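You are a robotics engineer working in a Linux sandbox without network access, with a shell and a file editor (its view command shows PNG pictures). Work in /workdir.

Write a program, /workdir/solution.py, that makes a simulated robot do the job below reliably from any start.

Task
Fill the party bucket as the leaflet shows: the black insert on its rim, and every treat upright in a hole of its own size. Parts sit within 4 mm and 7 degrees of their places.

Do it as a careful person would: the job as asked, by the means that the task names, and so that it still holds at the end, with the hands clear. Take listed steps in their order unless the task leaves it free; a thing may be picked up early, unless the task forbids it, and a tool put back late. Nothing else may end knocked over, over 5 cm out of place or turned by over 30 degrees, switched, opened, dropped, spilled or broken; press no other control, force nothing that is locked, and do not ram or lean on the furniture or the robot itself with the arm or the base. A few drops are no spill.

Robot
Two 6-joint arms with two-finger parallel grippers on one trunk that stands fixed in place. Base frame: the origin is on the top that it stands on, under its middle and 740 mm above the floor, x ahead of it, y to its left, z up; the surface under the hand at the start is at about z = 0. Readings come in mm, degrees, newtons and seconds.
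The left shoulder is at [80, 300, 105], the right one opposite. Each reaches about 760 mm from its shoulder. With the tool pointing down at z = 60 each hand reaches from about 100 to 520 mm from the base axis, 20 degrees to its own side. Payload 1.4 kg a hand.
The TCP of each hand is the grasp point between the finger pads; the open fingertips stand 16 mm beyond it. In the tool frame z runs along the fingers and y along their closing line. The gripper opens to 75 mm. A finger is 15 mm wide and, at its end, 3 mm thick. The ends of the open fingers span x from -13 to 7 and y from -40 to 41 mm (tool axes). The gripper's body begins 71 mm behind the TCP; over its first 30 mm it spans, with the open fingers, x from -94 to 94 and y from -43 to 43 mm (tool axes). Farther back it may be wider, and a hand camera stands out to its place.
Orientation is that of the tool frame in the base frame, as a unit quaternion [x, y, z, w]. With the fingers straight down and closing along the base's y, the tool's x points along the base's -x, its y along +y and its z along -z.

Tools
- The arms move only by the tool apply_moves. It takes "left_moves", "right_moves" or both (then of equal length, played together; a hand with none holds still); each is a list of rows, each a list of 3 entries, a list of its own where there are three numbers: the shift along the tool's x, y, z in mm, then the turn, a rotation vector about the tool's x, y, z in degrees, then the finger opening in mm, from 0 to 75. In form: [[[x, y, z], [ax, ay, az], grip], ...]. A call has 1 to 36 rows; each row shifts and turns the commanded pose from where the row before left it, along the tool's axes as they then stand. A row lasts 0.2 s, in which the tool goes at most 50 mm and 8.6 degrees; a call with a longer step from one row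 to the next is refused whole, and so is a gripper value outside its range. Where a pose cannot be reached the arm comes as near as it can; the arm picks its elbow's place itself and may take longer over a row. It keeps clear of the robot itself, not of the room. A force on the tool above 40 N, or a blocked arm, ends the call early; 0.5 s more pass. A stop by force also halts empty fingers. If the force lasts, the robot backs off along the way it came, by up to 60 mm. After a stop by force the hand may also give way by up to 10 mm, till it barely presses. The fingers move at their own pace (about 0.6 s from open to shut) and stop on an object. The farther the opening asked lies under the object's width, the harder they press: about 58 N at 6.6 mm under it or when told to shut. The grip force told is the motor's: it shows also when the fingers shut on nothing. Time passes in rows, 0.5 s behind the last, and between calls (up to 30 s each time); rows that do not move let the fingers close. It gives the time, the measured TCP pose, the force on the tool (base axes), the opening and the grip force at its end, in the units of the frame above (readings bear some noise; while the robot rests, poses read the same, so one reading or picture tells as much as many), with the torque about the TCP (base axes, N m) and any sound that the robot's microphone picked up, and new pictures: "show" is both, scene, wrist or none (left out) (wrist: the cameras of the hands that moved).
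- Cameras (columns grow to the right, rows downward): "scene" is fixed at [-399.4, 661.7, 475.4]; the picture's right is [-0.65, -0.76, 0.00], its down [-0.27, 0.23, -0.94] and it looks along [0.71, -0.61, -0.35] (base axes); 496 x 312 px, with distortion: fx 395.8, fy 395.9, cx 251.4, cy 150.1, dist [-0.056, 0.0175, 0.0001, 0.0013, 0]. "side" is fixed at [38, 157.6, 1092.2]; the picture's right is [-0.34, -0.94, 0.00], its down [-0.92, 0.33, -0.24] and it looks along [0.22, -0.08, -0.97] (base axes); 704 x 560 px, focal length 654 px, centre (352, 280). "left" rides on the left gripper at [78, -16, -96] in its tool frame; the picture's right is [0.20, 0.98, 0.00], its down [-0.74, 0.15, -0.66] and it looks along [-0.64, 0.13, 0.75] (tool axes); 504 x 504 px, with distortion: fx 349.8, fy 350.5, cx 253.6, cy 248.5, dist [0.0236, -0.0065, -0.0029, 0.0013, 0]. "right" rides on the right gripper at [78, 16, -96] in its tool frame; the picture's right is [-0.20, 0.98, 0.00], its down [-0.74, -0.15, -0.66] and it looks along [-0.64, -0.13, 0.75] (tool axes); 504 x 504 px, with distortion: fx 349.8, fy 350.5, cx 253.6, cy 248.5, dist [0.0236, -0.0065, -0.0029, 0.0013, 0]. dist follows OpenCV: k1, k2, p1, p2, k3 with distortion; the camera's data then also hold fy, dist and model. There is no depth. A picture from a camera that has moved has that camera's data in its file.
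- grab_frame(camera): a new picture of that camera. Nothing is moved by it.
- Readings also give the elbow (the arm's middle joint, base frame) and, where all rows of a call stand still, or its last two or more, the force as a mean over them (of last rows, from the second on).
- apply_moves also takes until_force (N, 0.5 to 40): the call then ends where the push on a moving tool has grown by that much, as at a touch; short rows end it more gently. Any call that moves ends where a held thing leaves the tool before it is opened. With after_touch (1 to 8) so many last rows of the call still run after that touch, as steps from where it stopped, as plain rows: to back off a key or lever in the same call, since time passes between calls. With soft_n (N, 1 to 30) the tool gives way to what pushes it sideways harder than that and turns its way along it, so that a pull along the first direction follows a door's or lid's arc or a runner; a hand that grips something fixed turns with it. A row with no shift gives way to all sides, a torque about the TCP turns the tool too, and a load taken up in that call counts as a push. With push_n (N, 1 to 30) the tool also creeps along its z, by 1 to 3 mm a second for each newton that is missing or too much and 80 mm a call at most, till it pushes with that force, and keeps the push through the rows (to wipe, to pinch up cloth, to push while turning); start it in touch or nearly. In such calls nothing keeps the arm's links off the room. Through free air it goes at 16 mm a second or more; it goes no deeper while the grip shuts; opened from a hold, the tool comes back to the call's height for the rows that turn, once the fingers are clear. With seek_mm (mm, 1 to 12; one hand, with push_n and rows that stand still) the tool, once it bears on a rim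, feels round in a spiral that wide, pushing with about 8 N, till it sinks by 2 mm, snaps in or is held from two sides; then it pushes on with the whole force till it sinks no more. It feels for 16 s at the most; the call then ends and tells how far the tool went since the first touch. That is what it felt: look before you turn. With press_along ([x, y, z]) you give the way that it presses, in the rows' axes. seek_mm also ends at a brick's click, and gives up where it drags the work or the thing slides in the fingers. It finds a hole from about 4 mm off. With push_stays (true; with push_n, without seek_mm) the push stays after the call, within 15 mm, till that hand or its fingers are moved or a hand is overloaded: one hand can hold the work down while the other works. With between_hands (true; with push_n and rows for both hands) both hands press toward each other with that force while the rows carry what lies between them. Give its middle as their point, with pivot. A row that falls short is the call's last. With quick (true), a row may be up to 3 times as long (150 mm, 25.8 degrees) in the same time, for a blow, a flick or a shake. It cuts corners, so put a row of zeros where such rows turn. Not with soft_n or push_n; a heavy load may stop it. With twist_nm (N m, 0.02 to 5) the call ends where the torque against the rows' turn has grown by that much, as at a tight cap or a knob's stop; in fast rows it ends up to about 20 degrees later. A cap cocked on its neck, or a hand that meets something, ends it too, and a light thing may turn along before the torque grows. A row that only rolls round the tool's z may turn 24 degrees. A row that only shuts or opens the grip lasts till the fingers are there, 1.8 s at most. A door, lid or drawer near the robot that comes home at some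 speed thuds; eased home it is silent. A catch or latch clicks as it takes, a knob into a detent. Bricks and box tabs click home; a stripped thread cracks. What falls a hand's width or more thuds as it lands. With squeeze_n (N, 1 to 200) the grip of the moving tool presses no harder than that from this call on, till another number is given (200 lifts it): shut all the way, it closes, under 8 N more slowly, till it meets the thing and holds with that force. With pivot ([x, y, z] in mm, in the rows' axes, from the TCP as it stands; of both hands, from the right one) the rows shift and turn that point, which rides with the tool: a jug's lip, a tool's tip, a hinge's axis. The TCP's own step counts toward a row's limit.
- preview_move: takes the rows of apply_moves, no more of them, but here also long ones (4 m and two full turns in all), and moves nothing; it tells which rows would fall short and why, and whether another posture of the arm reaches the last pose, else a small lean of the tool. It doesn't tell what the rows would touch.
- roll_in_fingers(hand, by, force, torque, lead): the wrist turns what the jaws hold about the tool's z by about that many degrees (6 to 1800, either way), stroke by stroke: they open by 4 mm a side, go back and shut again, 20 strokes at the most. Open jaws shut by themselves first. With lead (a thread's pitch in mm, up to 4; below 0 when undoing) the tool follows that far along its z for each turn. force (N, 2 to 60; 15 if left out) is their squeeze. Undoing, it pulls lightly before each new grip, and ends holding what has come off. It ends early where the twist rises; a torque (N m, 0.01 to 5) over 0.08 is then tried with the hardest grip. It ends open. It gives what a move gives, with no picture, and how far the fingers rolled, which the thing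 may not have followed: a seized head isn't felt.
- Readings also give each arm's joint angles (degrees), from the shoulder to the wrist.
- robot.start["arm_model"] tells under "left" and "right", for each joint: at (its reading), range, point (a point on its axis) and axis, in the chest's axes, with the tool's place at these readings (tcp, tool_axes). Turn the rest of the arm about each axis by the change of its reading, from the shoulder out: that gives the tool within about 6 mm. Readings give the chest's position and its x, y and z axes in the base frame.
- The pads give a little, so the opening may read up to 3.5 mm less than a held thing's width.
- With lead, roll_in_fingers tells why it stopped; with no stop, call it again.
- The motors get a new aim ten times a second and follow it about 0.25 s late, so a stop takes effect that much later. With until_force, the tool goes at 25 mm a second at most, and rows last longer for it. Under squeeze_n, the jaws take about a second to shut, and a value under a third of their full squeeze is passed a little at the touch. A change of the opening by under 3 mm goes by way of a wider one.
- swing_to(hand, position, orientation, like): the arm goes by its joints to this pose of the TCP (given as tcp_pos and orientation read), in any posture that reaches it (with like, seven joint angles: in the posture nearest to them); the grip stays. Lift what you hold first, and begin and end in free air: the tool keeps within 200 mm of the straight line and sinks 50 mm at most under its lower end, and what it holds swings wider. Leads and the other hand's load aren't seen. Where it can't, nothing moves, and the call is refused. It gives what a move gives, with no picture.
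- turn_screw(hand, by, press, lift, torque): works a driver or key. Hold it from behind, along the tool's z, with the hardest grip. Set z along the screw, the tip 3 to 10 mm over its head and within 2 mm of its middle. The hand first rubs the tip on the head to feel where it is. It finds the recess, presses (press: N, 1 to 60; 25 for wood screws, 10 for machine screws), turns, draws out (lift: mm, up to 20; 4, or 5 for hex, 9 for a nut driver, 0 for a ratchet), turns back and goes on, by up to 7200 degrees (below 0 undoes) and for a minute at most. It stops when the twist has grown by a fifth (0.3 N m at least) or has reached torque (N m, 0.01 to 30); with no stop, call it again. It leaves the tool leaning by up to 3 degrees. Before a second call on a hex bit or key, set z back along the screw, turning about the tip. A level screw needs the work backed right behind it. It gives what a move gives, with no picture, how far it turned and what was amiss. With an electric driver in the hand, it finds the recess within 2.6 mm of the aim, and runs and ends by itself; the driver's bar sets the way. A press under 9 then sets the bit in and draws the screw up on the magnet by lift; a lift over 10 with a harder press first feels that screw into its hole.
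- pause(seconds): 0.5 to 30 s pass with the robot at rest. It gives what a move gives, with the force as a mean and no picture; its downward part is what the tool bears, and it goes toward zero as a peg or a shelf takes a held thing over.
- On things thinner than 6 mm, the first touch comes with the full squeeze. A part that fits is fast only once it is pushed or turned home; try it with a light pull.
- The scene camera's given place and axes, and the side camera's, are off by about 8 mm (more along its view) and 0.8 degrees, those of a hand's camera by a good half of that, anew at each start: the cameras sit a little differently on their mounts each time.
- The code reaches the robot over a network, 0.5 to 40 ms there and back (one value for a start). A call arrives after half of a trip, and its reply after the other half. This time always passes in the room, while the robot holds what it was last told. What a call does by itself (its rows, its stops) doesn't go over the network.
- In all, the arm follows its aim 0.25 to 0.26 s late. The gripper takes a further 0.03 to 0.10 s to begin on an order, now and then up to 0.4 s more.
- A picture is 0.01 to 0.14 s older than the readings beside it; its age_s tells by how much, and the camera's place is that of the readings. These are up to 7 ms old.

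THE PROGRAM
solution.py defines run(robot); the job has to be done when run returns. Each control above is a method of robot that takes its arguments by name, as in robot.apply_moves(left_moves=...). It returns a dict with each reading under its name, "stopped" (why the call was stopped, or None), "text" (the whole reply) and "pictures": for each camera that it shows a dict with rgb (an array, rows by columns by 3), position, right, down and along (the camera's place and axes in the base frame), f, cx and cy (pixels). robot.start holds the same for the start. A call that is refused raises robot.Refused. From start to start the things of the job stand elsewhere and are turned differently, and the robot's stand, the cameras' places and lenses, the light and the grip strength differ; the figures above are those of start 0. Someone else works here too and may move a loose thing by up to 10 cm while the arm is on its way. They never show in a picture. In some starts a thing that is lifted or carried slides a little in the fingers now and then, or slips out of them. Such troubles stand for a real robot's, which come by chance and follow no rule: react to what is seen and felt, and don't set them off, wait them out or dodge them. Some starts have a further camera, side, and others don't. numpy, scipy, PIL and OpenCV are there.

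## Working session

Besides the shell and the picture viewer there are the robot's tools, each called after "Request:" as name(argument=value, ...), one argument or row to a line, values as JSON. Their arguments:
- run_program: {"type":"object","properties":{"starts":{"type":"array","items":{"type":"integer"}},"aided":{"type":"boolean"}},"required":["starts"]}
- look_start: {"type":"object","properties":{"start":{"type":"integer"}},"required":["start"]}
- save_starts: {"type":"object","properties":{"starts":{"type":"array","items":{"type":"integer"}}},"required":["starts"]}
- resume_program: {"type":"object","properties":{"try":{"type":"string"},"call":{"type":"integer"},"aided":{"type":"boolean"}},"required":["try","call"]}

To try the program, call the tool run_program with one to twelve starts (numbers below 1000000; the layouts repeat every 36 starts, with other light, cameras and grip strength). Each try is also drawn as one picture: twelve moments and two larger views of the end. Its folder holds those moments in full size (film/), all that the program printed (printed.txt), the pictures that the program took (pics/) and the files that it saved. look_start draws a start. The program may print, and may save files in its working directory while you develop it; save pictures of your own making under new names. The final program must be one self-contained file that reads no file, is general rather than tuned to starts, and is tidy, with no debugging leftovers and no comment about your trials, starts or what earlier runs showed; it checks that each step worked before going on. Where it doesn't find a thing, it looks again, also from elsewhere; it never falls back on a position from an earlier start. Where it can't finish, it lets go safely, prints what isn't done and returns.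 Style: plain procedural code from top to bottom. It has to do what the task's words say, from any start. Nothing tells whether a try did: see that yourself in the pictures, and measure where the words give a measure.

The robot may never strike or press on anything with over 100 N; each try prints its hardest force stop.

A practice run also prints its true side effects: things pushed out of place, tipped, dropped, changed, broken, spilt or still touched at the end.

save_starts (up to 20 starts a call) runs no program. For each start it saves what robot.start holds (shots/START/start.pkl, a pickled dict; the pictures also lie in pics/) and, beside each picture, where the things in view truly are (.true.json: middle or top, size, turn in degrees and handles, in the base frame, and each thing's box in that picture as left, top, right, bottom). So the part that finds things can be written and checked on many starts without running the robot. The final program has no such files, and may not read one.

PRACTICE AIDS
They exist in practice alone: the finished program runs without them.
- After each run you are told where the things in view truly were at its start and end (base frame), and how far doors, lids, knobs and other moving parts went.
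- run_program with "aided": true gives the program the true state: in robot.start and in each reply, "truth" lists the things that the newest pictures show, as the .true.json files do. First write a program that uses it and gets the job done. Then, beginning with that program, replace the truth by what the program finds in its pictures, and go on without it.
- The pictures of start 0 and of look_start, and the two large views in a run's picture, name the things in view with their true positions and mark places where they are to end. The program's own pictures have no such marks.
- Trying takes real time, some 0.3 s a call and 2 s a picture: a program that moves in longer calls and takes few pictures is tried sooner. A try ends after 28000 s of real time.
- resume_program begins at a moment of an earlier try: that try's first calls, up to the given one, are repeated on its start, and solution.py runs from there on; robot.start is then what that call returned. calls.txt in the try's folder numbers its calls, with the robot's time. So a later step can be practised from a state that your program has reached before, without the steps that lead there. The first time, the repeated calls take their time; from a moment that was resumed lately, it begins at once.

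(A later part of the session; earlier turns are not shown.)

```bash
cd /workdir && wc -l src/*.py && cat src/a_head.py src/b_shapes.py
```

```text
  104 src/a_head.py
  104 src/b_shapes.py
  395 src/c_filter.py
  225 src/d_search.py
  246 src/e_motion.py
  124 src/f_look.py
  112 src/g_plan.py
  270 src/h_task.py
 1580 total
"""Fill the party bucket: the insert on its rim, then lollipops, sweet tubes and bubble tubes.

Everything is found with the hand cameras. The outlines of simple shapes are fitted to the pictures,
and one Kalman filter keeps the poses of the things together with the errors of both arms.
Lengths are in mm, angles in degrees, poses are 4 x 4 matrices.
"""
import functools
import heapq
import itertools
from collections import Counter
from types import SimpleNamespace

import cv2
import numpy as np
from numpy.lib.stride_tricks import sliding_window_view
from scipy.spatial.transform import Rotation

inv = np.linalg.inv
norm = np.linalg.norm


# ---------------------------------------------------------------- poses and arms

BASES = {"left": np.array([60.0, 300.0, 0.0]), "right": np.array([60.0, -300.0, 0.0])}
# Each joint: its offset from the joint before, its axis, and its angle at a reading of zero.
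JOINTS = [((0, 0, 0), (0, 0, 1), 0), ((20, 0, 105), (0, 1, 0), 0), ((0, 0, 264), (0, 1, 0), -90),
          ((245, 0, 60), (0, 1, 0), -90), ((0, 0, -74), (1, 0, 0), 0), ((0, 0, 0), (0, 0, 1), 0)]
JOINT_RANGE = np.array([[-148, -44, 22, -88, -88, -118], [148, 118, 175, 88, 88, 118]])
WRIST = np.array([-44.0, 0.0, -166.3])  # the wrist's centre in the tool frame


def frame(position=(0, 0, 0), turn=(0, 0, 0)):
    """Poses from positions and rotation vectors; either may be a stack."""
    position, turn = np.broadcast_arrays(np.asarray(position, float), np.asarray(turn, float))
    pose = np.zeros(position.shape[:-1] + (4, 4))
    pose[..., :3, :3] = Rotation.from_rotvec(np.radians(turn).reshape(-1, 3)).as_matrix().reshape(turn.shape + (3,))
    pose[..., :3, 3] = position
    pose[..., 3, 3] = 1
    return pose


def turn_of(pose):
    flat = Rotation.from_matrix(pose[..., :3, :3].reshape(-1, 3, 3)).as_rotvec()
    return np.degrees(flat).reshape(pose.shape[:-2] + (3,))


def spin(angle, axis=(0, 0, 1)):
    return frame(turn=np.multiply.outer(angle, axis))


def raised(pose, height):
    return frame(np.multiply.outer(height, (0, 0, 1))) @ pose


def moved(pose, points):
    return points @ pose[..., :3, :3].swapaxes(-1, -2) + pose[..., None, :3, 3]


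def leaning(lean):
    """The tool pointing down and leaning towards +x, with its camera on the underside."""
    return spin(180 - np.asarray(lean, float), (0, 1, 0))


def arm_frames(side, joints):
    """The frames of the six joints and, last, of the tool."""
    frames = [frame(BASES[side])]
    for k, (offset, axis, zero) in enumerate(JOINTS):
        frames.append(frames[-1] @ frame(offset, np.multiply.outer(joints[..., k] + zero, axis)))
    return frames[1:] + [frames[-1] @ frame(WRIST, (0, 180, 0))]


def arm_joints(side, tool):
    """The joint angles for tool poses; beyond the arm's length the elbow leaves its range."""
    wrist = moved(tool, WRIST[None])[..., 0, :] - BASES[side]
    x, y, z = (tool[..., :3, k] for k in range(3))
    base = np.arctan2(wrist[..., 1], wrist[..., 0])
    cos, sin = np.cos(base), np.sin(base)
    sway = np.arcsin(np.clip(z[..., 1] * cos - z[..., 0] * sin, -1, 1))
    pitch = np.arctan2(z[..., 0] * cos + z[..., 1] * sin, -z[..., 2])
    ahead = np.stack([np.cos(pitch) * cos, np.cos(pitch) * sin, np.sin(pitch)], -1)
    roll = np.arctan2(-(ahead * y).sum(-1), -(ahead * x).sum(-1))
    out = np.hypot(wrist[..., 0], wrist[..., 1]) - 20 - 74 * np.sin(pitch)
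    up = wrist[..., 2] - 105 + 74 * np.cos(pitch)
    upper, fore = 264, np.hypot(245, 60)
    bend = np.arccos(np.clip((out**2 + up**2 - upper**2 - fore**2) / (2 * upper * fore), -1, 1))
    shoulder = np.arctan2(out, up) - np.arctan2(fore * np.sin(bend), upper + fore * np.cos(bend))
    elbow = bend + np.arctan2(60, 245)
    return np.degrees(np.stack([base, shoulder, elbow, np.pi - pitch - shoulder - elbow, sway, roll], -1))


def apart(one, other):
    """Distance and angle between poses."""
    step = inv(one) @ other
    return norm(step[..., :3, 3], axis=-1), norm(turn_of(step), axis=-1)


def sweep(side, start, end, shift, turn):
    """The tool poses while the joints turn evenly from start to end, at most this shift and turn apart."""
    tools = arm_frames(side, np.linspace(start, end, 9))[-1]
    distances, angles = apart(tools[:-1], tools[1:])
    count = 2 + int(8 * max(distances.max() / shift, angles.max() / turn))
    return arm_frames(side, np.linspace(start, end, count))[-1]


# ---------------------------------------------------------------- shapes

# A colour is told by a mix of the logarithms of red, green and blue that is higher on it than around it.
# Pale parts are told by differing from what is beside them, a stick by differing from both its sides,
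# and the bucket's white trim only where the bucket lies behind it.
COLOURS = {"dark": (-0.33, -0.33, -0.33), "red": (1.2, -1.2, 0), "orange": (0.8, -0.3, -0.5), "yellow": (0.4, 0.4, -0.8),
           "purple": (0.3, -1, 0.7), "green": (-0.6, 1.2, -0.6), "trim": (-0.5, 0.5, 0.5),
           "pale": (0, 0, 0), "stick": (0, 0, 0)}
BUCKET_RADIUS, BUCKET_HEIGHT = 87.0, 144.0
INSERT_RADIUS, INSERT_HEIGHT, KNOB_RADIUS = 89.0, 49.0, 10.0
PLATE_TOP, PLUG_HEIGHT, HOLE_FLOOR, CHAMFER = 27.5, 24.5, 5.0, 2.0
INSERT_SEAT = BUCKET_HEIGHT - PLUG_HEIGHT
STICK_RADIUS = 1.85
BLOCK_SIZE, BLOCK_FLOOR = np.array([220.0, 175.0, 26.0]), 5.0

# The treats in the leaflet's order. ring, angle, bore: their holes in the insert; row: their row in the block;
# middle: the height of the middle of their coloured part; slope: how far they rise when lying.
TREATS = {
    "lollipop": SimpleNamespace(ring=29.0, angle=45, bore=2.5, row=64.0, middle=86.4, slope=7.5),
    "sweet tube": SimpleNamespace(ring=60.0, angle=0, bore=12.75, row=0.0, middle=39.5, slope=0),
    "bubble tube": SimpleNamespace(ring=62.0, angle=45, bore=8.75, row=-64.0, middle=31.4, slope=0),
}
# The height at which a thing is gripped, and its width there.
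GRIP_HEIGHT = {"insert": 44.0, "lollipop": 86.4, "sweet tube": 73.0, "bubble tube": 69.0}
GRIP_WIDTH = {"insert": 20.0, "lollipop": 26.5, "sweet tube": 25.0, "bubble tube": 17.0}
GRIP_POINT = np.array([-2.0, 0.0, 4.0])  # where that lies in the tool frame
INSERT_HOLES = {kind: [spin(treat.angle + 90 * k) @ frame((treat.ring, 0, HOLE_FLOOR)) for k in range(4)]
                for kind, treat in TREATS.items()}
BLOCK_HOLES = {kind: [frame((58 * (k - 1.5), treat.row, BLOCK_FLOOR)) for k in range(4)]
               for kind, treat in TREATS.items()}


def circle(radius, height, centre=(0, 0), count=48):
    angle = np.linspace(0, 2 * np.pi, count, endpoint=False)
    return np.column_stack([centre[0] + radius * np.cos(angle), centre[1] + radius * np.sin(angle),
                            np.full(count, height)])


def convex(colour, points, cone=None, mouth=None):
    """A convex part. Its outline is looked for if it has a colour; its cone hides what lies behind it."""
    return SimpleNamespace(colour=colour, points=np.array(points, float), cone=cone, mouth=mouth)


def lathe(colour, profile, centre=(0, 0)):
    """A part turned about the z axis, from (radius, height) pairs going up."""
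    count = 120 if profile[0][0] > 40 else 36
    points = np.vstack([circle(radius, height, centre, count) for radius, height in profile])
    wide = [(radius, height) for radius, height in profile if radius > 0.75 * max(profile)[0]]
    return convex(colour, points, (*centre, *wide[0], *wide[-1]))


def hole(kind, place):
    bore, centre = TREATS[kind].bore, place[:2, 3]
    return convex("dark", circle(bore, PLATE_TOP - CHAMFER, centre), mouth=circle(bore + CHAMFER, PLATE_TOP, centre))


def box(low, high, counts=(2, 2, 2)):
    return np.stack(np.meshgrid(*map(np.linspace, low, high, counts)), -1).reshape(-1, 3)


SHAPES = {
    "bucket": [lathe("trim", [(86, 140.4), (BUCKET_RADIUS, 142), (86, BUCKET_HEIGHT)]), lathe("red", [(71.9, 29), (84, 141)]),
               lathe(None, [(68.3, 0), (71.7, 28.5)])],
    "insert": [lathe("dark", [(78, 0), (81, PLUG_HEIGHT)]),
               lathe("dark", [(INSERT_RADIUS, PLUG_HEIGHT), (INSERT_RADIUS, PLATE_TOP)]),
               lathe(None, [(KNOB_RADIUS, PLATE_TOP), (KNOB_RADIUS, INSERT_HEIGHT)])]
              + [hole(kind, place) for kind in TREATS for place in INSERT_HOLES[kind]],
    "block": [convex("red", box(BLOCK_SIZE * (-0.5, -0.5, 0), BLOCK_SIZE * (0.5, 0.5, 1)))]
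             + [lathe(None, [(20, 0), (20, BLOCK_SIZE[2])], place[:2, 3]) for kind in TREATS for place in BLOCK_HOLES[kind]],
    "lollipop": [lathe("stick", [(STICK_RADIUS, 0.5), (STICK_RADIUS, 76)]), lathe("pale", [(1.6, 0), (STICK_RADIUS, 0.5)]),
                 lathe("orange", [(13.1 * np.cos(a) ** 0.73, 86.4 + 11.5 * np.sign(a) * np.abs(np.sin(a)) ** 0.73)
                                  for a in np.radians(np.arange(-84, 85, 12))])],
    "sweet tube": [lathe("purple", [(12, 0), (12, 67.3)]), lathe("yellow", [(12.5, 67.3), (12.5, 78), (11.5, 79)])],
    "bubble tube": [lathe("green", [(8, 0), (8, 62.8)]), lathe("pale", [(8.5, 62.8), (8.5, 74), (7.5, 75)])],
}

# For keeping clear: half lengths in x and y, radius, bottom, top, and the rounding of the edges.
SOLIDS = {
    "bucket": [(0, 0, BUCKET_RADIUS, 0, BUCKET_HEIGHT, 0)],
    "insert": [(0, 0, INSERT_RADIUS, 0, PLATE_TOP, 0), (0, 0, KNOB_RADIUS, 0, INSERT_HEIGHT, 0)],
    "block": [(*BLOCK_SIZE[:2] / 2, 0, 0, BLOCK_SIZE[2], 0)],
    "lollipop": [(0, 0, 13.5, 0, 99, 9)],
    "sweet tube": [(0, 0, 12.5, 0, 79, 1)],
    "bubble tube": [(0, 0, 8.5, 0, 75, 1)],
}

# The edge of the +y finger as its hand's camera sees it, with the gripper shut.
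FINGER_EDGE = np.array([[-47.35, 2.07, -30.72], [-7.12, -0.18, 14.27], [5.88, 0.44, 16.45], [5.58, 2.89, 14.67],
                        [5.74, 7.55, -11.82], [5.64, 22.97, -48.51]])


def gripper_pieces(side, gap):
    """Points over the convex pieces of a hand, in its tool frame: two fingers, the body, the rest."""
    finger = []
    for z in (16, 11, 6, 1, -4, -9, -14, -20, -27, -35, -45, -56):
        back, thick = -7 - 0.89 * (16 - z), np.interp(z, [-56, -12, 16], [27, 7.6, 3])
        finger.append(box((back, gap / 2, z), (6, gap / 2 + thick, z), (2 + int((6 - back) / 16), 2, 1)))
    finger, half = np.vstack(finger), max(43, gap / 2 + 28)
    camera = np.array([86, -17 if side == "left" else 17, -105])
    rest = [box(camera - 15, camera + 15, (3, 3, 3)), box((10, 0, -112), (50, 0, -112), (3, 1, 1)),
            circle(40, -150, WRIST, 8), circle(40, -200, WRIST, 8)]
    return [finger, finger * (1, -1, 1), box((-94, -half, -85), (6, half, -54), (5, 5, 2)), np.vstack(rest)]
```

```bash
cd /workdir && cat src/c_filter.py src/d_search.py
```

```text
# ---------------------------------------------------------------- what is known

# The filter's state: for each arm its joint offsets (6), the shift of its base (3) and the shift and turn
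# of its camera (6); for each thing a shift and a turn (6) from its nominal pose.
ARM_STATE = {"left": 0, "right": 15}
ARM_SPREAD = np.array([1, 1, 1, 3, 3, 3, 10, 10, 10, 3.2, 3.2, 5.5, 0.4, 0.4, 0.4])
# Spreads of a thing's pose along and about its own axes.
ON_TABLE = (40, 40, 0.2, 0.1, 0.1, 10)
IN_HOLE = (0.6, 0.6, 0.4, 1.3, 1.3, 0)
ON_RIM = (1.5, 1.5, 2, 1, 1, 1)
LYING = (4, 8, 8, 10, 6, 0)
IN_FINGERS = (1.5, 0.4, 1.5, 1.5, 3, 1)
SLID = (3, 3, 6, 5, 5, 3)
LET_GO = (0.8, 0.8, 3, 2, 2, 0)
DRIFT = (0.1, 0.1, 0.02, 0.02, 0.02, 0.05)
WOBBLE = (0.1, 0.1, 0.05, 0.3, 0.3, 0)
CREEP = (0.3, 0.1, 0.5, 0.3, 0.8, 0.3)
NUDGED = (1.5, 1.5, 0, 0, 0, 1)
ROUGHNESS = {"bucket": 7, "block": 2, "lollipop": 3, "sweet tube": 2, "bubble tube": 2}  # how loosely a shape follows its thing


UNSEEN = SimpleNamespace(count=0, share=0.0, hole_count=0, holes=0.0)


class Trouble(Exception):
    """A step cannot be done; the text says why."""


def new_job(robot):
    job = SimpleNamespace(robot=robot, tool={}, gap={}, grip={}, mount={}, looked={}, width={}, things=[],
                          setbacks=0, taken_at=None, inspected=False, failed=Counter(), random=np.random.default_rng(0))
    take_readings(job, robot.start)
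    for side in BASES:
        job.mount[side] = inv(job.tool[side]) @ camera_reading(robot.start["pictures"][side])
        job.looked[side] = arm_joints(side, job.tool[side])
        job.grip[side] = 75.0
        job.width[side] = max(400.0, abs(job.tool[side][1, 3]) + 70)
    for kind in ["bucket", "insert", "block"] + [kind for kind in TREATS for _ in range(4)]:
        at = 30 + 6 * len(job.things)
        job.things.append(SimpleNamespace(state=slice(at, at + 6), kind=kind, parent=None, nominal=None, hole=None, lost=True,
                                          seen=UNSEEN, failures=0))
    job.bucket, job.insert, job.block, *job.treats = job.things
    job.state = np.zeros(30 + 6 * len(job.things))
    job.covariance = np.diag(np.r_[ARM_SPREAD, ARM_SPREAD, np.zeros(6 * len(job.things))] ** 2)
    for k, treat in enumerate(job.treats):
        seat(job, treat, job.block, k % 4)
    return job


def take_readings(job, reply):
    for side in BASES:
        turn = np.degrees(Rotation.from_quat(reply[side + "_orientation"]).as_rotvec())
        job.tool[side] = frame(reply[side + "_tcp_pos"], turn)
        job.gap[side] = reply[side + "_finger_gap"]
    return reply


def camera_reading(picture):
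    axes = np.column_stack([picture["right"], picture["down"], picture["along"]])
    return frame(picture["position"], np.degrees(Rotation.from_matrix(axes).as_rotvec()))


def loosen(job, thing, spread, pivot=0.0):
    """Allow for a thing having moved by about the spread. It tilts about the pivot's height."""
    lever = np.diag(np.array(spread, float))
    lever[0, 4], lever[1, 3] = -pivot * np.radians(spread[4]), pivot * np.radians(spread[3])
    job.covariance[thing.state, thing.state] += lever @ lever.T


def doubt_arms(job):
    """Allow for the errors of the arms having been misjudged."""
    for first in ARM_STATE.values():
        errors = first + np.arange(9)
        job.covariance[errors, errors] += (0.3 * ARM_SPREAD[:9]) ** 2


def assume(job, thing, parent, nominal, spread, pivot=0.0):
    """Start a thing's estimate afresh, on a parent: a thing, a side, or None for the table."""
    thing.parent, thing.nominal, thing.hole, thing.lost = parent, nominal, None, False
    job.state[thing.state] = job.covariance[thing.state] = job.covariance[:, thing.state] = 0
    loosen(job, thing, spread, pivot)


def holes_of(holder, kind):
    return (INSERT_HOLES if holder.kind == "insert" else BLOCK_HOLES)[kind]


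def seat(job, treat, holder, number, spread=IN_HOLE):
    assume(job, treat, holder, holes_of(holder, treat.kind)[number], spread)
    treat.hole = number


def root_of(thing):
    """The thing on the table or in a hand that carries this one."""
    return root_of(thing.parent) if isinstance(thing.parent, SimpleNamespace) else thing


def riders(job, thing):
    """A thing and all that rests on it."""
    return [thing] + [rider for other in job.things if other.parent is thing for rider in riders(job, other)]


def level_at(job, place):
    """The height of the surface at a place: the top of the insert, of the block, or the table."""
    on_insert, on_block = (inv(pose_of(job, holder))[:2] @ (*place[:2], 0, 1) for holder in (job.insert, job.block))
    if norm(on_insert) < INSERT_RADIUS:
        return INSERT_SEAT + PLATE_TOP
    return BLOCK_SIZE[2] * (np.abs(on_block) < BLOCK_SIZE[:2] / 2).all()


def known(thing):
    return not root_of(thing).lost


def was_seen(thing):
    return root_of(thing).nominal is not None


def tool_pose(job, side, state=None):
    """Where the tool truly is."""
    errors = (job.state if state is None else state)[..., ARM_STATE[side]:]
    return frame(errors[..., 6:9]) @ arm_frames(side, arm_joints(side, job.tool[side]) + errors[..., :6])[-1]


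def joints_for(job, side, tool):
    """The joint readings at which the tool truly has this pose."""
    errors = job.state[ARM_STATE[side]:]
    return arm_joints(side, frame(-errors[6:9]) @ tool) - errors[:6]


def mount_pose(job, side, state=None):
    errors = (job.state if state is None else state)[..., ARM_STATE[side]:]
    return job.mount[side] @ frame(errors[..., 9:12], errors[..., 12:15])


def camera_pose(job, side, state=None):
    return tool_pose(job, side, state) @ mount_pose(job, side, state)


def poses(job, state=None):
    """The pose of both tools, under their sides, and the latest known pose of each thing, under its id."""
    state = job.state if state is None else state
    found = {side: tool_pose(job, side, state) for side in BASES}
    for thing in filter(was_seen, job.things):
        errors = state[..., thing.state]
        parent = thing.parent if isinstance(thing.parent, str) else id(thing.parent)
        found[id(thing)] = found.get(parent, np.eye(4)) @ thing.nominal @ frame(errors[..., :3], errors[..., 3:])
    return found


def pose_of(job, thing):
    return poses(job)[id(thing)]


def forget(job, thing):
    """Count a thing as lost. Its last pose is kept only to begin the search there and to keep clear of it."""
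    pose = pose_of(job, thing)
    assume(job, thing, None, raised(pose, -pose[2, 3]), np.zeros(6))
    thing.lost = True


# ---------------------------------------------------------------- seeing

def develop(job, side, picture):
    """A hand camera's picture, ready for measuring."""
    job.tool[side] = camera_reading(picture) @ inv(job.mount[side])
    joints = arm_joints(side, job.tool[side])
    errors, turned = ARM_STATE[side] + np.arange(9), np.abs(joints - job.looked[side])
    play_and_sag = np.minimum(0.01 + turned, 0.1) + np.minimum(0.006 * turned, 0.25)
    job.covariance[errors, errors] += np.r_[play_and_sag, np.full(3, 4 * play_and_sag.mean())] ** 2
    job.looked[side] = joints
    rgb = cv2.GaussianBlur(picture["rgb"].astype(np.float32), (0, 0), 0.6)
    shot = SimpleNamespace(side=side, lens=picture, rgb=rgb, logs=np.log(rgb + 12), hidden=np.zeros(rgb.shape[:2], np.uint8))
    for hand in BASES:
        for piece in gripper_pieces(hand, job.gap[hand])[:3 if hand == side else 4]:
            points = moved(inv(camera_pose(job, side)) @ tool_pose(job, hand), piece)
            if hand == side or points[:, 2].min() > 5:
                hide(shot, points)
    shot.soft = cv2.GaussianBlur(shot.logs, (0, 0), 2)
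    return shot


def hide(shot, points):
    """Leave a convex piece, given in the camera's frame, out of all measuring."""
    flat = points[:, :2] / np.maximum(points[:, 2:], 5) * shot.lens["f"] + (shot.lens["cx"], shot.lens["cy"])
    hull = cv2.convexHull(np.rint(flat).astype(np.int32))
    cv2.fillConvexPoly(shot.hidden, hull, 1)
    cv2.polylines(shot.hidden, [hull], True, 1, 7)


def project(shot, points):
    """Pixels of points in the camera's frame; those far out of view land far outside the picture."""
    lens = shot.lens
    k1, k2, p1, p2, k3 = lens.get("dist", np.zeros(5))
    x, y = (np.clip(points[..., k] / np.maximum(points[..., 2], 1e-3), -1.2, 1.2) for k in range(2))
    square = x * x + y * y
    gain = 1 + square * (k1 + square * (k2 + square * k3))
    return np.stack([lens["cx"] + lens["f"] * (x * gain + 2 * p1 * x * y + p2 * (square + 2 * x * x)),
                     lens["cy"] + lens.get("fy", lens["f"]) * (y * gain + 2 * p2 * x * y + p1 * (square + 2 * y * y))], -1)


def sample(image, pixels):
    """The image at a two-dimensional array of pixel positions."""
    if not pixels.size:
        return np.zeros(pixels.shape[:2] + image.shape[2:])
    return cv2.remap(image, pixels.astype(np.float32), None, cv2.INTER_LINEAR, borderMode=cv2.BORDER_REPLICATE)


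def in_picture(shot, pixels):
    return ((pixels > 3) & (pixels < np.array(shot.hidden.shape[::-1]) - 4)).all(-1)


def rim_of(part, eye):
    """The closed line of a part's points that makes its outline for this eye, clockwise in the picture."""
    points = part.points
    if part.colour == "stick":
        return points[[0, -1]] * (0, 0, 1)
    if part.mouth is not None:
        sight = eye - points
        behind_lip = (sight[:, :2] * (part.mouth - points)[:, :2]).sum(1) > sight[:, 2] * CHAMFER
        points = np.where(behind_lip[:, None], part.mouth, points)
    ahead = points.mean(0) - eye
    right = np.cross(ahead, (0.01, 0.02, 1))
    sight = (points - eye) @ np.column_stack([right, np.cross(ahead, right) / norm(ahead), ahead])
    corners = cv2.convexHull((sight[:, :2] / np.maximum(sight[:, 2:], 1)).astype(np.float32), returnPoints=False)[:, 0]
    return points[np.r_[corners, corners[0]]]


def along(line, spacing):
    """Evenly spread points on a line, and its direction at them."""
    run = np.r_[0, np.cumsum(norm(np.diff(line, axis=0), axis=1))]
    count = max(int(run[-1] / spacing), 10)
    at = (np.arange(count)[:, None] + (0.3, 0.5, 0.7)) * run[-1] / count
    points = np.stack([np.interp(at, run, line[:, k]) for k in range(3)], -1)
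    return points[:, 1], points[:, 2] - points[:, 0]


def behind_cones(points, eye, cones):
    """For each point and cone, whether the cone lies between the point and the eye."""
    x, y, low_radius, low, high_radius, high = np.array(cones, float).T
    start, sight = points[:, None], (eye - points)[:, None] + 1e-6
    ends = np.sort([(low + 0.2 - start[..., 2]) / sight[..., 2], (high - 0.2 - start[..., 2]) / sight[..., 2]], axis=0)
    first, last = np.maximum(ends[0], 0), np.minimum(ends[1], 1)
    slope = (high_radius - low_radius) / (high - low)
    dx, dy, radius = start[..., 0] - x, start[..., 1] - y, low_radius - 0.1 + slope * (start[..., 2] - low)
    a = sight[..., 0] ** 2 + sight[..., 1] ** 2 - (slope * sight[..., 2]) ** 2
    b = dx * sight[..., 0] + dy * sight[..., 1] - radius * slope * sight[..., 2]
    tries = np.array([first, last, np.clip(-b / a, first, last)])
    return (first < last) & ((a * tries + 2 * b) * tries + dx * dx + dy * dy < radius * radius).any(0)


def edges_of(shot, parts, pose, spacing):
    """Points on the outlines of parts, so many pixels apart, for a pose in the camera's frame."""
    eye = inv(pose)[:3, 3]
    spacing *= norm(eye - parts[0].points.mean(0)) / shot.lens["f"]
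    lines = [(k, *along(rim_of(part, eye), spacing)) for k, part in enumerate(parts) if part.colour]
    owner = np.concatenate([np.full(len(points), k) for k, points, _ in lines])
    points, ways = (np.vstack([line[k] for line in lines]) for k in (1, 2))
    is_hole = np.array([part.mouth is not None for part in parts])[owner]
    lifted = np.where(is_hole[:, None], points * (1, 1, 0) + (0, 0, PLATE_TOP), points)
    solids = [k for k, part in enumerate(parts) if part.cone]
    cones = [parts[k].cone for k in solids]
    keys = np.array([COLOURS.get(part.colour, (0, 0, 0)) for part in parts], np.float32)
    colours = keys[owner]
    others = owner[:, None] != solids
    backed = behind_cones(3 * points - 2 * eye, eye, cones) & others & ~is_hole[:, None]
    alike = (colours[:, None] == keys[solids]).all(-1)
    shown = ~(behind_cones(lifted, eye, cones) & others | backed & alike).any(1)
    shown &= backed.any(1) | (colours != COLOURS["trim"]).any(1)
    is_stick = np.array([part.colour == "stick" for part in parts])[owner]
    return only(SimpleNamespace(points=points, lifted=lifted, ways=ways, colours=colours, is_hole=is_hole, is_stick=is_stick), shown)


def only(edges, keep):
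    return SimpleNamespace(**{name: values[keep] for name, values in vars(edges).items()})


def pixels_and_normals(shot, edges, pose):
    pixels = project(shot, moved(pose, edges.points))
    way = project(shot, moved(pose, edges.points + 0.1 * edges.ways)) - pixels
    return pixels, way[:, ::-1] * (1, -1) / (norm(way, axis=1, keepdims=True) + 1e-9)


def visible_edges(job, shot, thing, seen_as):
    """The outline of a thing, less what the hand and the other things hide. seen_as: poses in the camera's frame."""
    pose = seen_as[id(thing)]
    edges = edges_of(shot, SHAPES[thing.kind], pose, 4)
    pixels = project(shot, moved(pose, edges.points))
    edges = only(edges, in_picture(shot, pixels) & (sample(shot.hidden, pixels[None])[0] == 0))
    for other in filter(known, job.things):
        if other is not thing and len(edges.points):
            back = inv(seen_as[id(other)])
            cones = [part.cone for part in SHAPES[other.kind] if part.cone]
            edges = only(edges, ~behind_cones(moved(back @ pose, edges.lifted), back[:3, 3], cones).any(1))
    return edges


def finger_edges(job, shot):
    line = FINGER_EDGE + (0, job.gap[shot.side] / 2, 0)
    points, ways = (np.vstack(pair) for pair in zip(along(line, 2), along(line[::-1] * (1, -1, 1), 2)))
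    edges = SimpleNamespace(points=points, ways=ways, colours=np.tile(np.float32(COLOURS["dark"]), (len(points), 1)),
                            is_hole=np.zeros(len(points), bool), is_stick=np.zeros(len(points), bool))
    return only(edges, in_picture(shot, project(shot, moved(inv(mount_pose(job, shot.side)), points))))


def measure_stick(shot, pixels, normals, reach, radius):
    """Like measure, for points on the axis of a stick with this radius in pixels."""
    steps = np.arange(-2 * reach, 2 * reach + 1) / 2

    def strip(shifts):
        lines = [pixels[:, None] + (steps + shift)[:, None] * normals[:, None] + k * normals[:, None, ::-1] * (1, -1)
                 for shift in shifts for k in (-1.5, 0, 1.5)]
        return sum(sample(shot.logs, line) for line in lines) / len(lines)

    middle, flank = strip(radius * np.array([-0.6, 0, 0.6])), radius + np.array([0.8, 1.8])
    ridge = np.sqrt(np.maximum(((middle - strip(flank)) * (middle - strip(-flank))).sum(-1), 0))
    peak = (np.sqrt(ridge) / (1 + 0.5 * (steps / reach) ** 2)).argmax(1)
< truncated lines 318-362 >
...utlines[id(thing)] = finger_edges(job, shot) if fingers else visible_edges(job, shot, thing, seen_as)
            edges = only(outlines[id(thing)], holes | ~outlines[id(thing)].is_hole)
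            thing.seen = UNSEEN
            if len(edges.points) < 8:
                continue
            blur = 2 if thing.kind == "bucket" else 0  # its gloss softens its outline
            offsets, strength = measure(shot, edges, stack[0], reach + blur)
            good = (strength > 0) & (np.abs(offsets) < 1.3 + blur)
            rim, holes_seen = good[~edges.is_hole], good[edges.is_hole]
            thing.seen = SimpleNamespace(count=len(good), share=rim.sum() / max(len(rim), 1),
                                         hole_count=len(holes_seen), holes=holes_seen.sum() / max(len(holes_seen), 1))
            # The thing's own pose in this picture, with the width of its edges as a seventh unknown ...
            pixels, normals = pixels_and_normals(shot, edges, stack[0])
            slopes = ((project(shot, moved(stack[0] @ small, edges.points)) - pixels) * normals).sum(-1) / 0.01
            slopes = np.vstack([slopes, ~edges.is_stick])
            weighted = slopes * strength / (1 + (2 * offsets / (reach + blur)) ** 2) ** 2 / (0.35 * (reach + blur)) ** 2
            soften = inv(np.eye(7) + weighted @ slopes.T @ floor * ROUGHNESS.get(thing.kind, 1) ** 2)
            # ... and how that pose depends on the state.
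            change = inv(stack[0]) @ stack[1:]
            link = np.column_stack([change[:, :3, 3], turn_of(change), np.zeros(size)]) / 0.01
            information += link @ soften @ weighted @ slopes.T @ link.T
            pull += link @ soften @ weighted @ offsets
        gain = inv(np.eye(size) + information @ job.covariance)
        force = gain @ (pull + information @ (state - job.state))
        state = job.state + job.covariance @ force
    covariance = job.covariance @ gain
    return SimpleNamespace(state=state, covariance=(covariance + covariance.T) / 2,
                           surprise=float(np.sqrt(abs(force @ job.covariance @ force))))


def adopt(job, result):
    job.state, job.covariance = result.state, result.covariance


# ---------------------------------------------------------------- searching a picture

FAR = (30, 30, 20, 14, 9, 5, 3)  # how far from its guess, in pixels, an edge is looked for in each round
CELL, TILE = 5, 20  # the search grid's step in mm, and the cells that share one outline


def contrast(shot, to_camera, kind, pose, shifts=np.zeros((1, 3))):
    """How well the picture shows such a thing at the pose moved by each shift, from -1 to 1."""
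    pose = to_camera @ pose
    if pose[2, 3] < 60 or norm(pose[:2, 3]) > pose[2, 3] + 100:
        return np.zeros(len(shifts))
    edges = edges_of(shot, [part for part in SHAPES[kind] if part.mouth is None], pose, 10)
    edges = only(edges, edges.colours.any(1))
    step = pixels_and_normals(shot, edges, pose)[1] * (5 if kind in TREATS else 11) * shot.lens["f"] / norm(pose[:3, 3])
    pixels = project(shot, moved(pose, edges.points) + (shifts @ to_camera[:3, :3].T)[:, None])
    fall = ((sample(shot.soft, pixels - step) - sample(shot.soft, pixels + step)) * edges.colours).sum(-1)
    shown = in_picture(shot, pixels) & (sample(shot.hidden, pixels) == 0)
    return (np.clip(fall / 0.3, -1, 1) * shown).sum(1) / max(len(edges.points), 1)


def contrast_map(shot, to_camera, kind, pose, corner, tiles):
    """The contrast over a square grid of places on the table, indexed by x and y."""
    steps = CELL * (np.arange(TILE) - TILE // 2)
    shifts = np.stack(np.meshgrid(steps, steps, [0], indexing="ij"), -1).reshape(-1, 3)
    middles = CELL * (TILE * np.arange(tiles) + TILE // 2)
    return np.block([[contrast(shot, to_camera, kind, frame((corner[0] + x, corner[1] + y, 0)) @ pose, shifts).reshape(TILE, TILE)
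                      for y in middles] for x in middles])


def best_places(scores, turns, corner, count):
    """The best distinct poses, with their scores, from one map for each of the turns."""
    scores, places = np.array(scores), []
    for _ in range(count):
        k, i, j = np.unravel_index(scores.argmax(), scores.shape)
        places.append((scores[k, i, j], frame((corner[0] + CELL * i, corner[1] + CELL * j, 0)) @ turns[k]))
        scores[apart(turns[k], turns)[1] < 14, max(i - 5, 0):i + 6, max(j - 5, 0):j + 6] = -1
    return places


def guesses(job, shot, thing, centre, tiles):
    """Where the bucket, the insert or the block may stand near the centre, the likeliest first."""
    to_camera, corner = inv(camera_pose(job, shot.side)), np.asarray(centre)[:2] - CELL * TILE * tiles / 2
    if thing is job.block:
        treats = riders(job, thing)[1:]
        maps = {kind: np.pad(contrast_map(shot, to_camera, kind, frame((0, 0, BLOCK_FLOOR)), corner, tiles), 30)
                for kind in {treat.kind for treat in treats}}
        turns, size = spin(np.arange(0, 360, 3.0)), TILE * tiles
        scores = np.zeros((len(turns), size, size))
        for treat in treats:
            for k, (i, j) in enumerate(np.rint((turns @ treat.nominal)[:, :2, 3] / CELL).astype(int) + 30):
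                scores[k] += maps[treat.kind][i:i + size, j:j + size] / len(treats)
        places = [((score + contrast(shot, to_camera, "block", pose)[0]) / 2, pose)
                  for score, pose in best_places(scores, turns, corner, 40)]
    else:
        parts = [(thing.kind, np.eye(4))]
        if job.insert.parent is thing:
            parts.append(("insert", job.insert.nominal))
        scores = np.mean([contrast_map(shot, to_camera, kind, pose, corner, tiles) for kind, pose in parts], axis=0)
        places = best_places([scores], spin([0.0]), corner, 3)
    return [pose for score, pose in sorted(places, key=lambda place: -place[0])[:3] if score > 0.15]


def best_turn(job, shot, state):
    """The turn of the insert, but for quarter turns, at which its holes and its treats agree best with the picture."""
    to_camera, pose = inv(camera_pose(job, shot.side, state)), poses(job, state)[id(job.insert)]
    treats = riders(job, job.insert)[1:]
    turns, scores = np.arange(0, 360 if treats else 90, 2.0), []
    for turned in pose @ spin(turns):
        edges = edges_of(shot, SHAPES["insert"], to_camera @ turned, 4)
        edges = only(edges, edges.is_hole)
        pixels, normals = pixels_and_normals(shot, edges, to_camera @ turned)
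        inside, outside = sample(shot.logs, np.stack([pixels - 2.5 * normals, pixels + 2.5 * normals]))
        shown = in_picture(shot, pixels) & (sample(shot.hidden, pixels[None])[0] == 0)
        score = (np.clip((outside - inside).mean(1) / 0.2, -1, 1) * shown).mean()
        scores.append(score + sum(contrast(shot, to_camera, treat.kind, turned @ treat.nominal)[0] for treat in treats) / 4)
    return turns[np.argmax(scores)]


def snapshot(job):
    return job.state.copy(), job.covariance.copy(), [dict(vars(thing)) for thing in job.things]


def restore(job, saved):
    job.state, job.covariance = saved[0].copy(), saved[1].copy()
    for thing, fields in zip(job.things, saved[2]):
        vars(thing).update(fields)


def agrees(things):
    """Whether the latest fit showed the things, taken together, where it put them."""
    counts = np.array([thing.seen.count * (3 if thing.kind in TREATS else 1) for thing in things])
    share = np.average([thing.seen.share for thing in things], weights=[thing.seen.count + 1e-6 for thing in things])
    holes = [thing.seen.holes for thing in things if thing.kind == "insert" and thing.seen.hole_count > 40]
    return counts.sum() > 60 and share > (0.4 if things[0].kind in TREATS else 0.55) and min(holes, default=1) > 0.4


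def evidence(things):
    """How much the latest fit speaks for the things being there."""
    return sum(thing.seen.count * (thing.seen.share - 0.5) for thing in things)


def locate(job, shot, thing, centre, tiles):
    """Search a picture for the bucket, the insert or the block, and keep the best that is found."""
    saved, things, finds = snapshot(job), riders(job, thing), []
    before = pose_of(job, thing) if was_seen(thing) else None
    for guess in guesses(job, shot, thing, centre, tiles):
        assume(job, thing, None, guess, ON_TABLE)
        start = fit(job, shot, [each for each in things if each.kind not in TREATS or thing is job.block], FAR, holes=False).state
        place = poses(job, start)[id(thing)]
        place = frame(place[:3, 3] * (1, 1, 0), turn_of(place) * (0, 0, 1))
        if thing is job.block:
            turns = np.array([0, 180])
        else:
            turns = best_turn(job, shot, start) + np.arange(0, 360, 90) if job.insert in things else np.zeros(1)
        start[thing.state] = 0
        for pose in place @ spin(turns):
            assume(job, thing, None, pose, ON_TABLE)
            result = fit(job, shot, things, start=start)
            if agrees(things) and result.surprise < 8:
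                adopt(job, result)
                finds.append((evidence(things) - (0 if before is None else apart(before, pose)[1] / 6), snapshot(job)))
            restore(job, saved)
        if finds:
            restore(job, max(finds, key=lambda find: find[0])[1])
            across = moved(pose_of(job, thing), SHAPES[thing.kind][0].points)[:, 1]
            job.width = {"left": max(job.width["left"], across.max()), "right": max(job.width["right"], -across.min())}
            return True
    return False


def locate_on_rim(job, shot):
    """Search a picture for the insert where it may have fallen into its place."""
    saved = snapshot(job)
    assume(job, job.insert, job.bucket, frame((0, 0, INSERT_SEAT)), ON_RIM)
    if not (locate(job, shot, job.bucket, pose_of(job, job.bucket)[:3, 3], 2) and agrees([job.insert])):
        restore(job, saved)


def lying_guesses(job, shot, treat, centre):
    """Where a treat may lie on the table, the block or the insert, as poses of the middle of its coloured part."""
    to_camera, kind, places = inv(camera_pose(job, shot.side)), TREATS[treat.kind], []
    shot = SimpleNamespace(**{**vars(shot), "hidden": shot.hidden.copy()})
    for other in filter(known, job.treats):
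        for part in SHAPES[other.kind] if other.kind == treat.kind else ():
            points = moved(to_camera @ pose_of(job, other), part.points)
            if points[:, 2].min() > 5:
                hide(shot, points)
    turns = spin(np.arange(0, 360, 15.0) if kind.slope == 0 else np.zeros(1)) @ spin(90 - kind.slope, (0, 1, 0))
    for middle, tiles in ((centre, 5), (pose_of(job, job.block)[:2, 3], 3), (pose_of(job, job.insert)[:2, 3], 2)):
        level, corner = level_at(job, middle) * (tiles < 5), np.asarray(middle) - CELL * TILE * tiles / 2
        poses_here = raised(turns, level + GRIP_WIDTH[treat.kind] / 2)
        scores = [contrast_map(shot, to_camera, treat.kind, pose @ frame((0, 0, -kind.middle)), corner, tiles) for pose in poses_here]
        places += [(score, pose) for score, pose in best_places(scores, poses_here, corner, 6) if level_at(job, pose[:, 3]) == level]
    return [pose for score, pose in sorted(places, key=lambda place: -place[0])[:4] if score > 0.2]


def best_direction(job, shot, treat, pose):
    """The pose of a lying treat, turned about the middle of its coloured part till its whole outline fits best."""
    to_camera, pivot = inv(camera_pose(job, shot.side)), frame(pose[:3] @ (0, 0, TREATS[treat.kind].middle, 1))
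    turned, scores = pivot @ spin(np.arange(0, 360, 5.0)) @ inv(pivot) @ pose, []
    for seen_as in to_camera @ turned:
        edges = edges_of(shot, SHAPES[treat.kind], seen_as, 4)
        pixels = project(shot, moved(seen_as, edges.points))
        shown = in_picture(shot, pixels) & (sample(shot.hidden, pixels[None])[0] == 0)
        scores.append((measure(shot, edges, seen_as, 4)[1] * shown).mean())
    return turned[np.argmax(scores)]


def locate_treat(job, shot, treat, centre):
    """Search a picture for a dropped treat, in the free holes and lying about, and keep the best that is found."""
    saved, finds = snapshot(job), []

    def weigh(reaches):
        result = fit(job, shot, [treat], reaches)
        if treat.seen.count > 25 and treat.seen.share > 0.6 and result.surprise < 5:
            adopt(job, result)
            finds.append((evidence([treat]) * (1 if treat.hole is None else 1.3), snapshot(job)))
        restore(job, saved)

    for holder, number in itertools.product((job.insert, job.block), range(4)):
        if not any(other.parent is holder and other.hole == number and other.kind == treat.kind for other in job.treats):
            seat(job, treat, holder, number, LET_GO)
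            weigh((9, 5, 3, 2, 2))
    for guess in lying_guesses(job, shot, treat, centre):
        assume(job, treat, None, guess @ frame((0, 0, -TREATS[treat.kind].middle)), LYING, TREATS[treat.kind].middle)
        pose = poses(job, fit(job, shot, [treat], (9, 5, 3)).state)[id(treat)]
        assume(job, treat, None, best_direction(job, shot, treat, pose), LYING, TREATS[treat.kind].middle)
        weigh((9, 5, 3, 2, 2))
    if finds:
        restore(job, max(finds, key=lambda find: find[0])[1])


def catch(job, shot, things):
    """Try many states that the filter allows, for things that aren't seen near their expected place."""
    states = job.random.multivariate_normal(job.state, 2 * job.covariance, 600, check_valid="ignore", method="eigh")
    camera, expected, drawn = camera_pose(job, shot.side), poses(job), poses(job, states)
    back = camera @ inv(camera_pose(job, shot.side, states))
    scores = sum(contrast(shot, inv(camera), thing.kind, expected[id(thing)], (back @ drawn[id(thing)] - expected[id(thing)])[:, :3, 3])
                 for thing in things)
    result = fit(job, shot, things, FAR[1:] + (2, 2), states[scores.argmax()])
    if agrees(things) and result.surprise < 8:
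        adopt(job, result)
    else:
        fit(job, shot, things, (2,))


def observe(job, shot):
    """Improve the estimate by a picture, leaving out what doesn't agree with it."""
    for thing in filter(known, job.things):
        if thing.parent in ("left", "right"):
            loosen(job, thing, CREEP, GRIP_HEIGHT[thing.kind])
        else:
            loosen(job, thing, WOBBLE if thing.kind in TREATS else DRIFT)
    groups = [riders(job, thing) for thing in filter(known, job.things) if thing is root_of(thing)]
    trusted, doubted = groups, []
    while trusted:
        result = fit(job, shot, sum(trusted, []))
        wrong = [group for group in trusted if any(thing.seen.count for thing in group) and not agrees(group)]
        if not wrong:
            adopt(job, result)
            break
        trusted, doubted = [group for group in trusted if not any(group is each for each in wrong)], doubted + wrong
    for group in doubted:
        if group[0].parent != shot.side and sum(thing.seen.count for thing in group) > 20:
            catch(job, shot, group)
```

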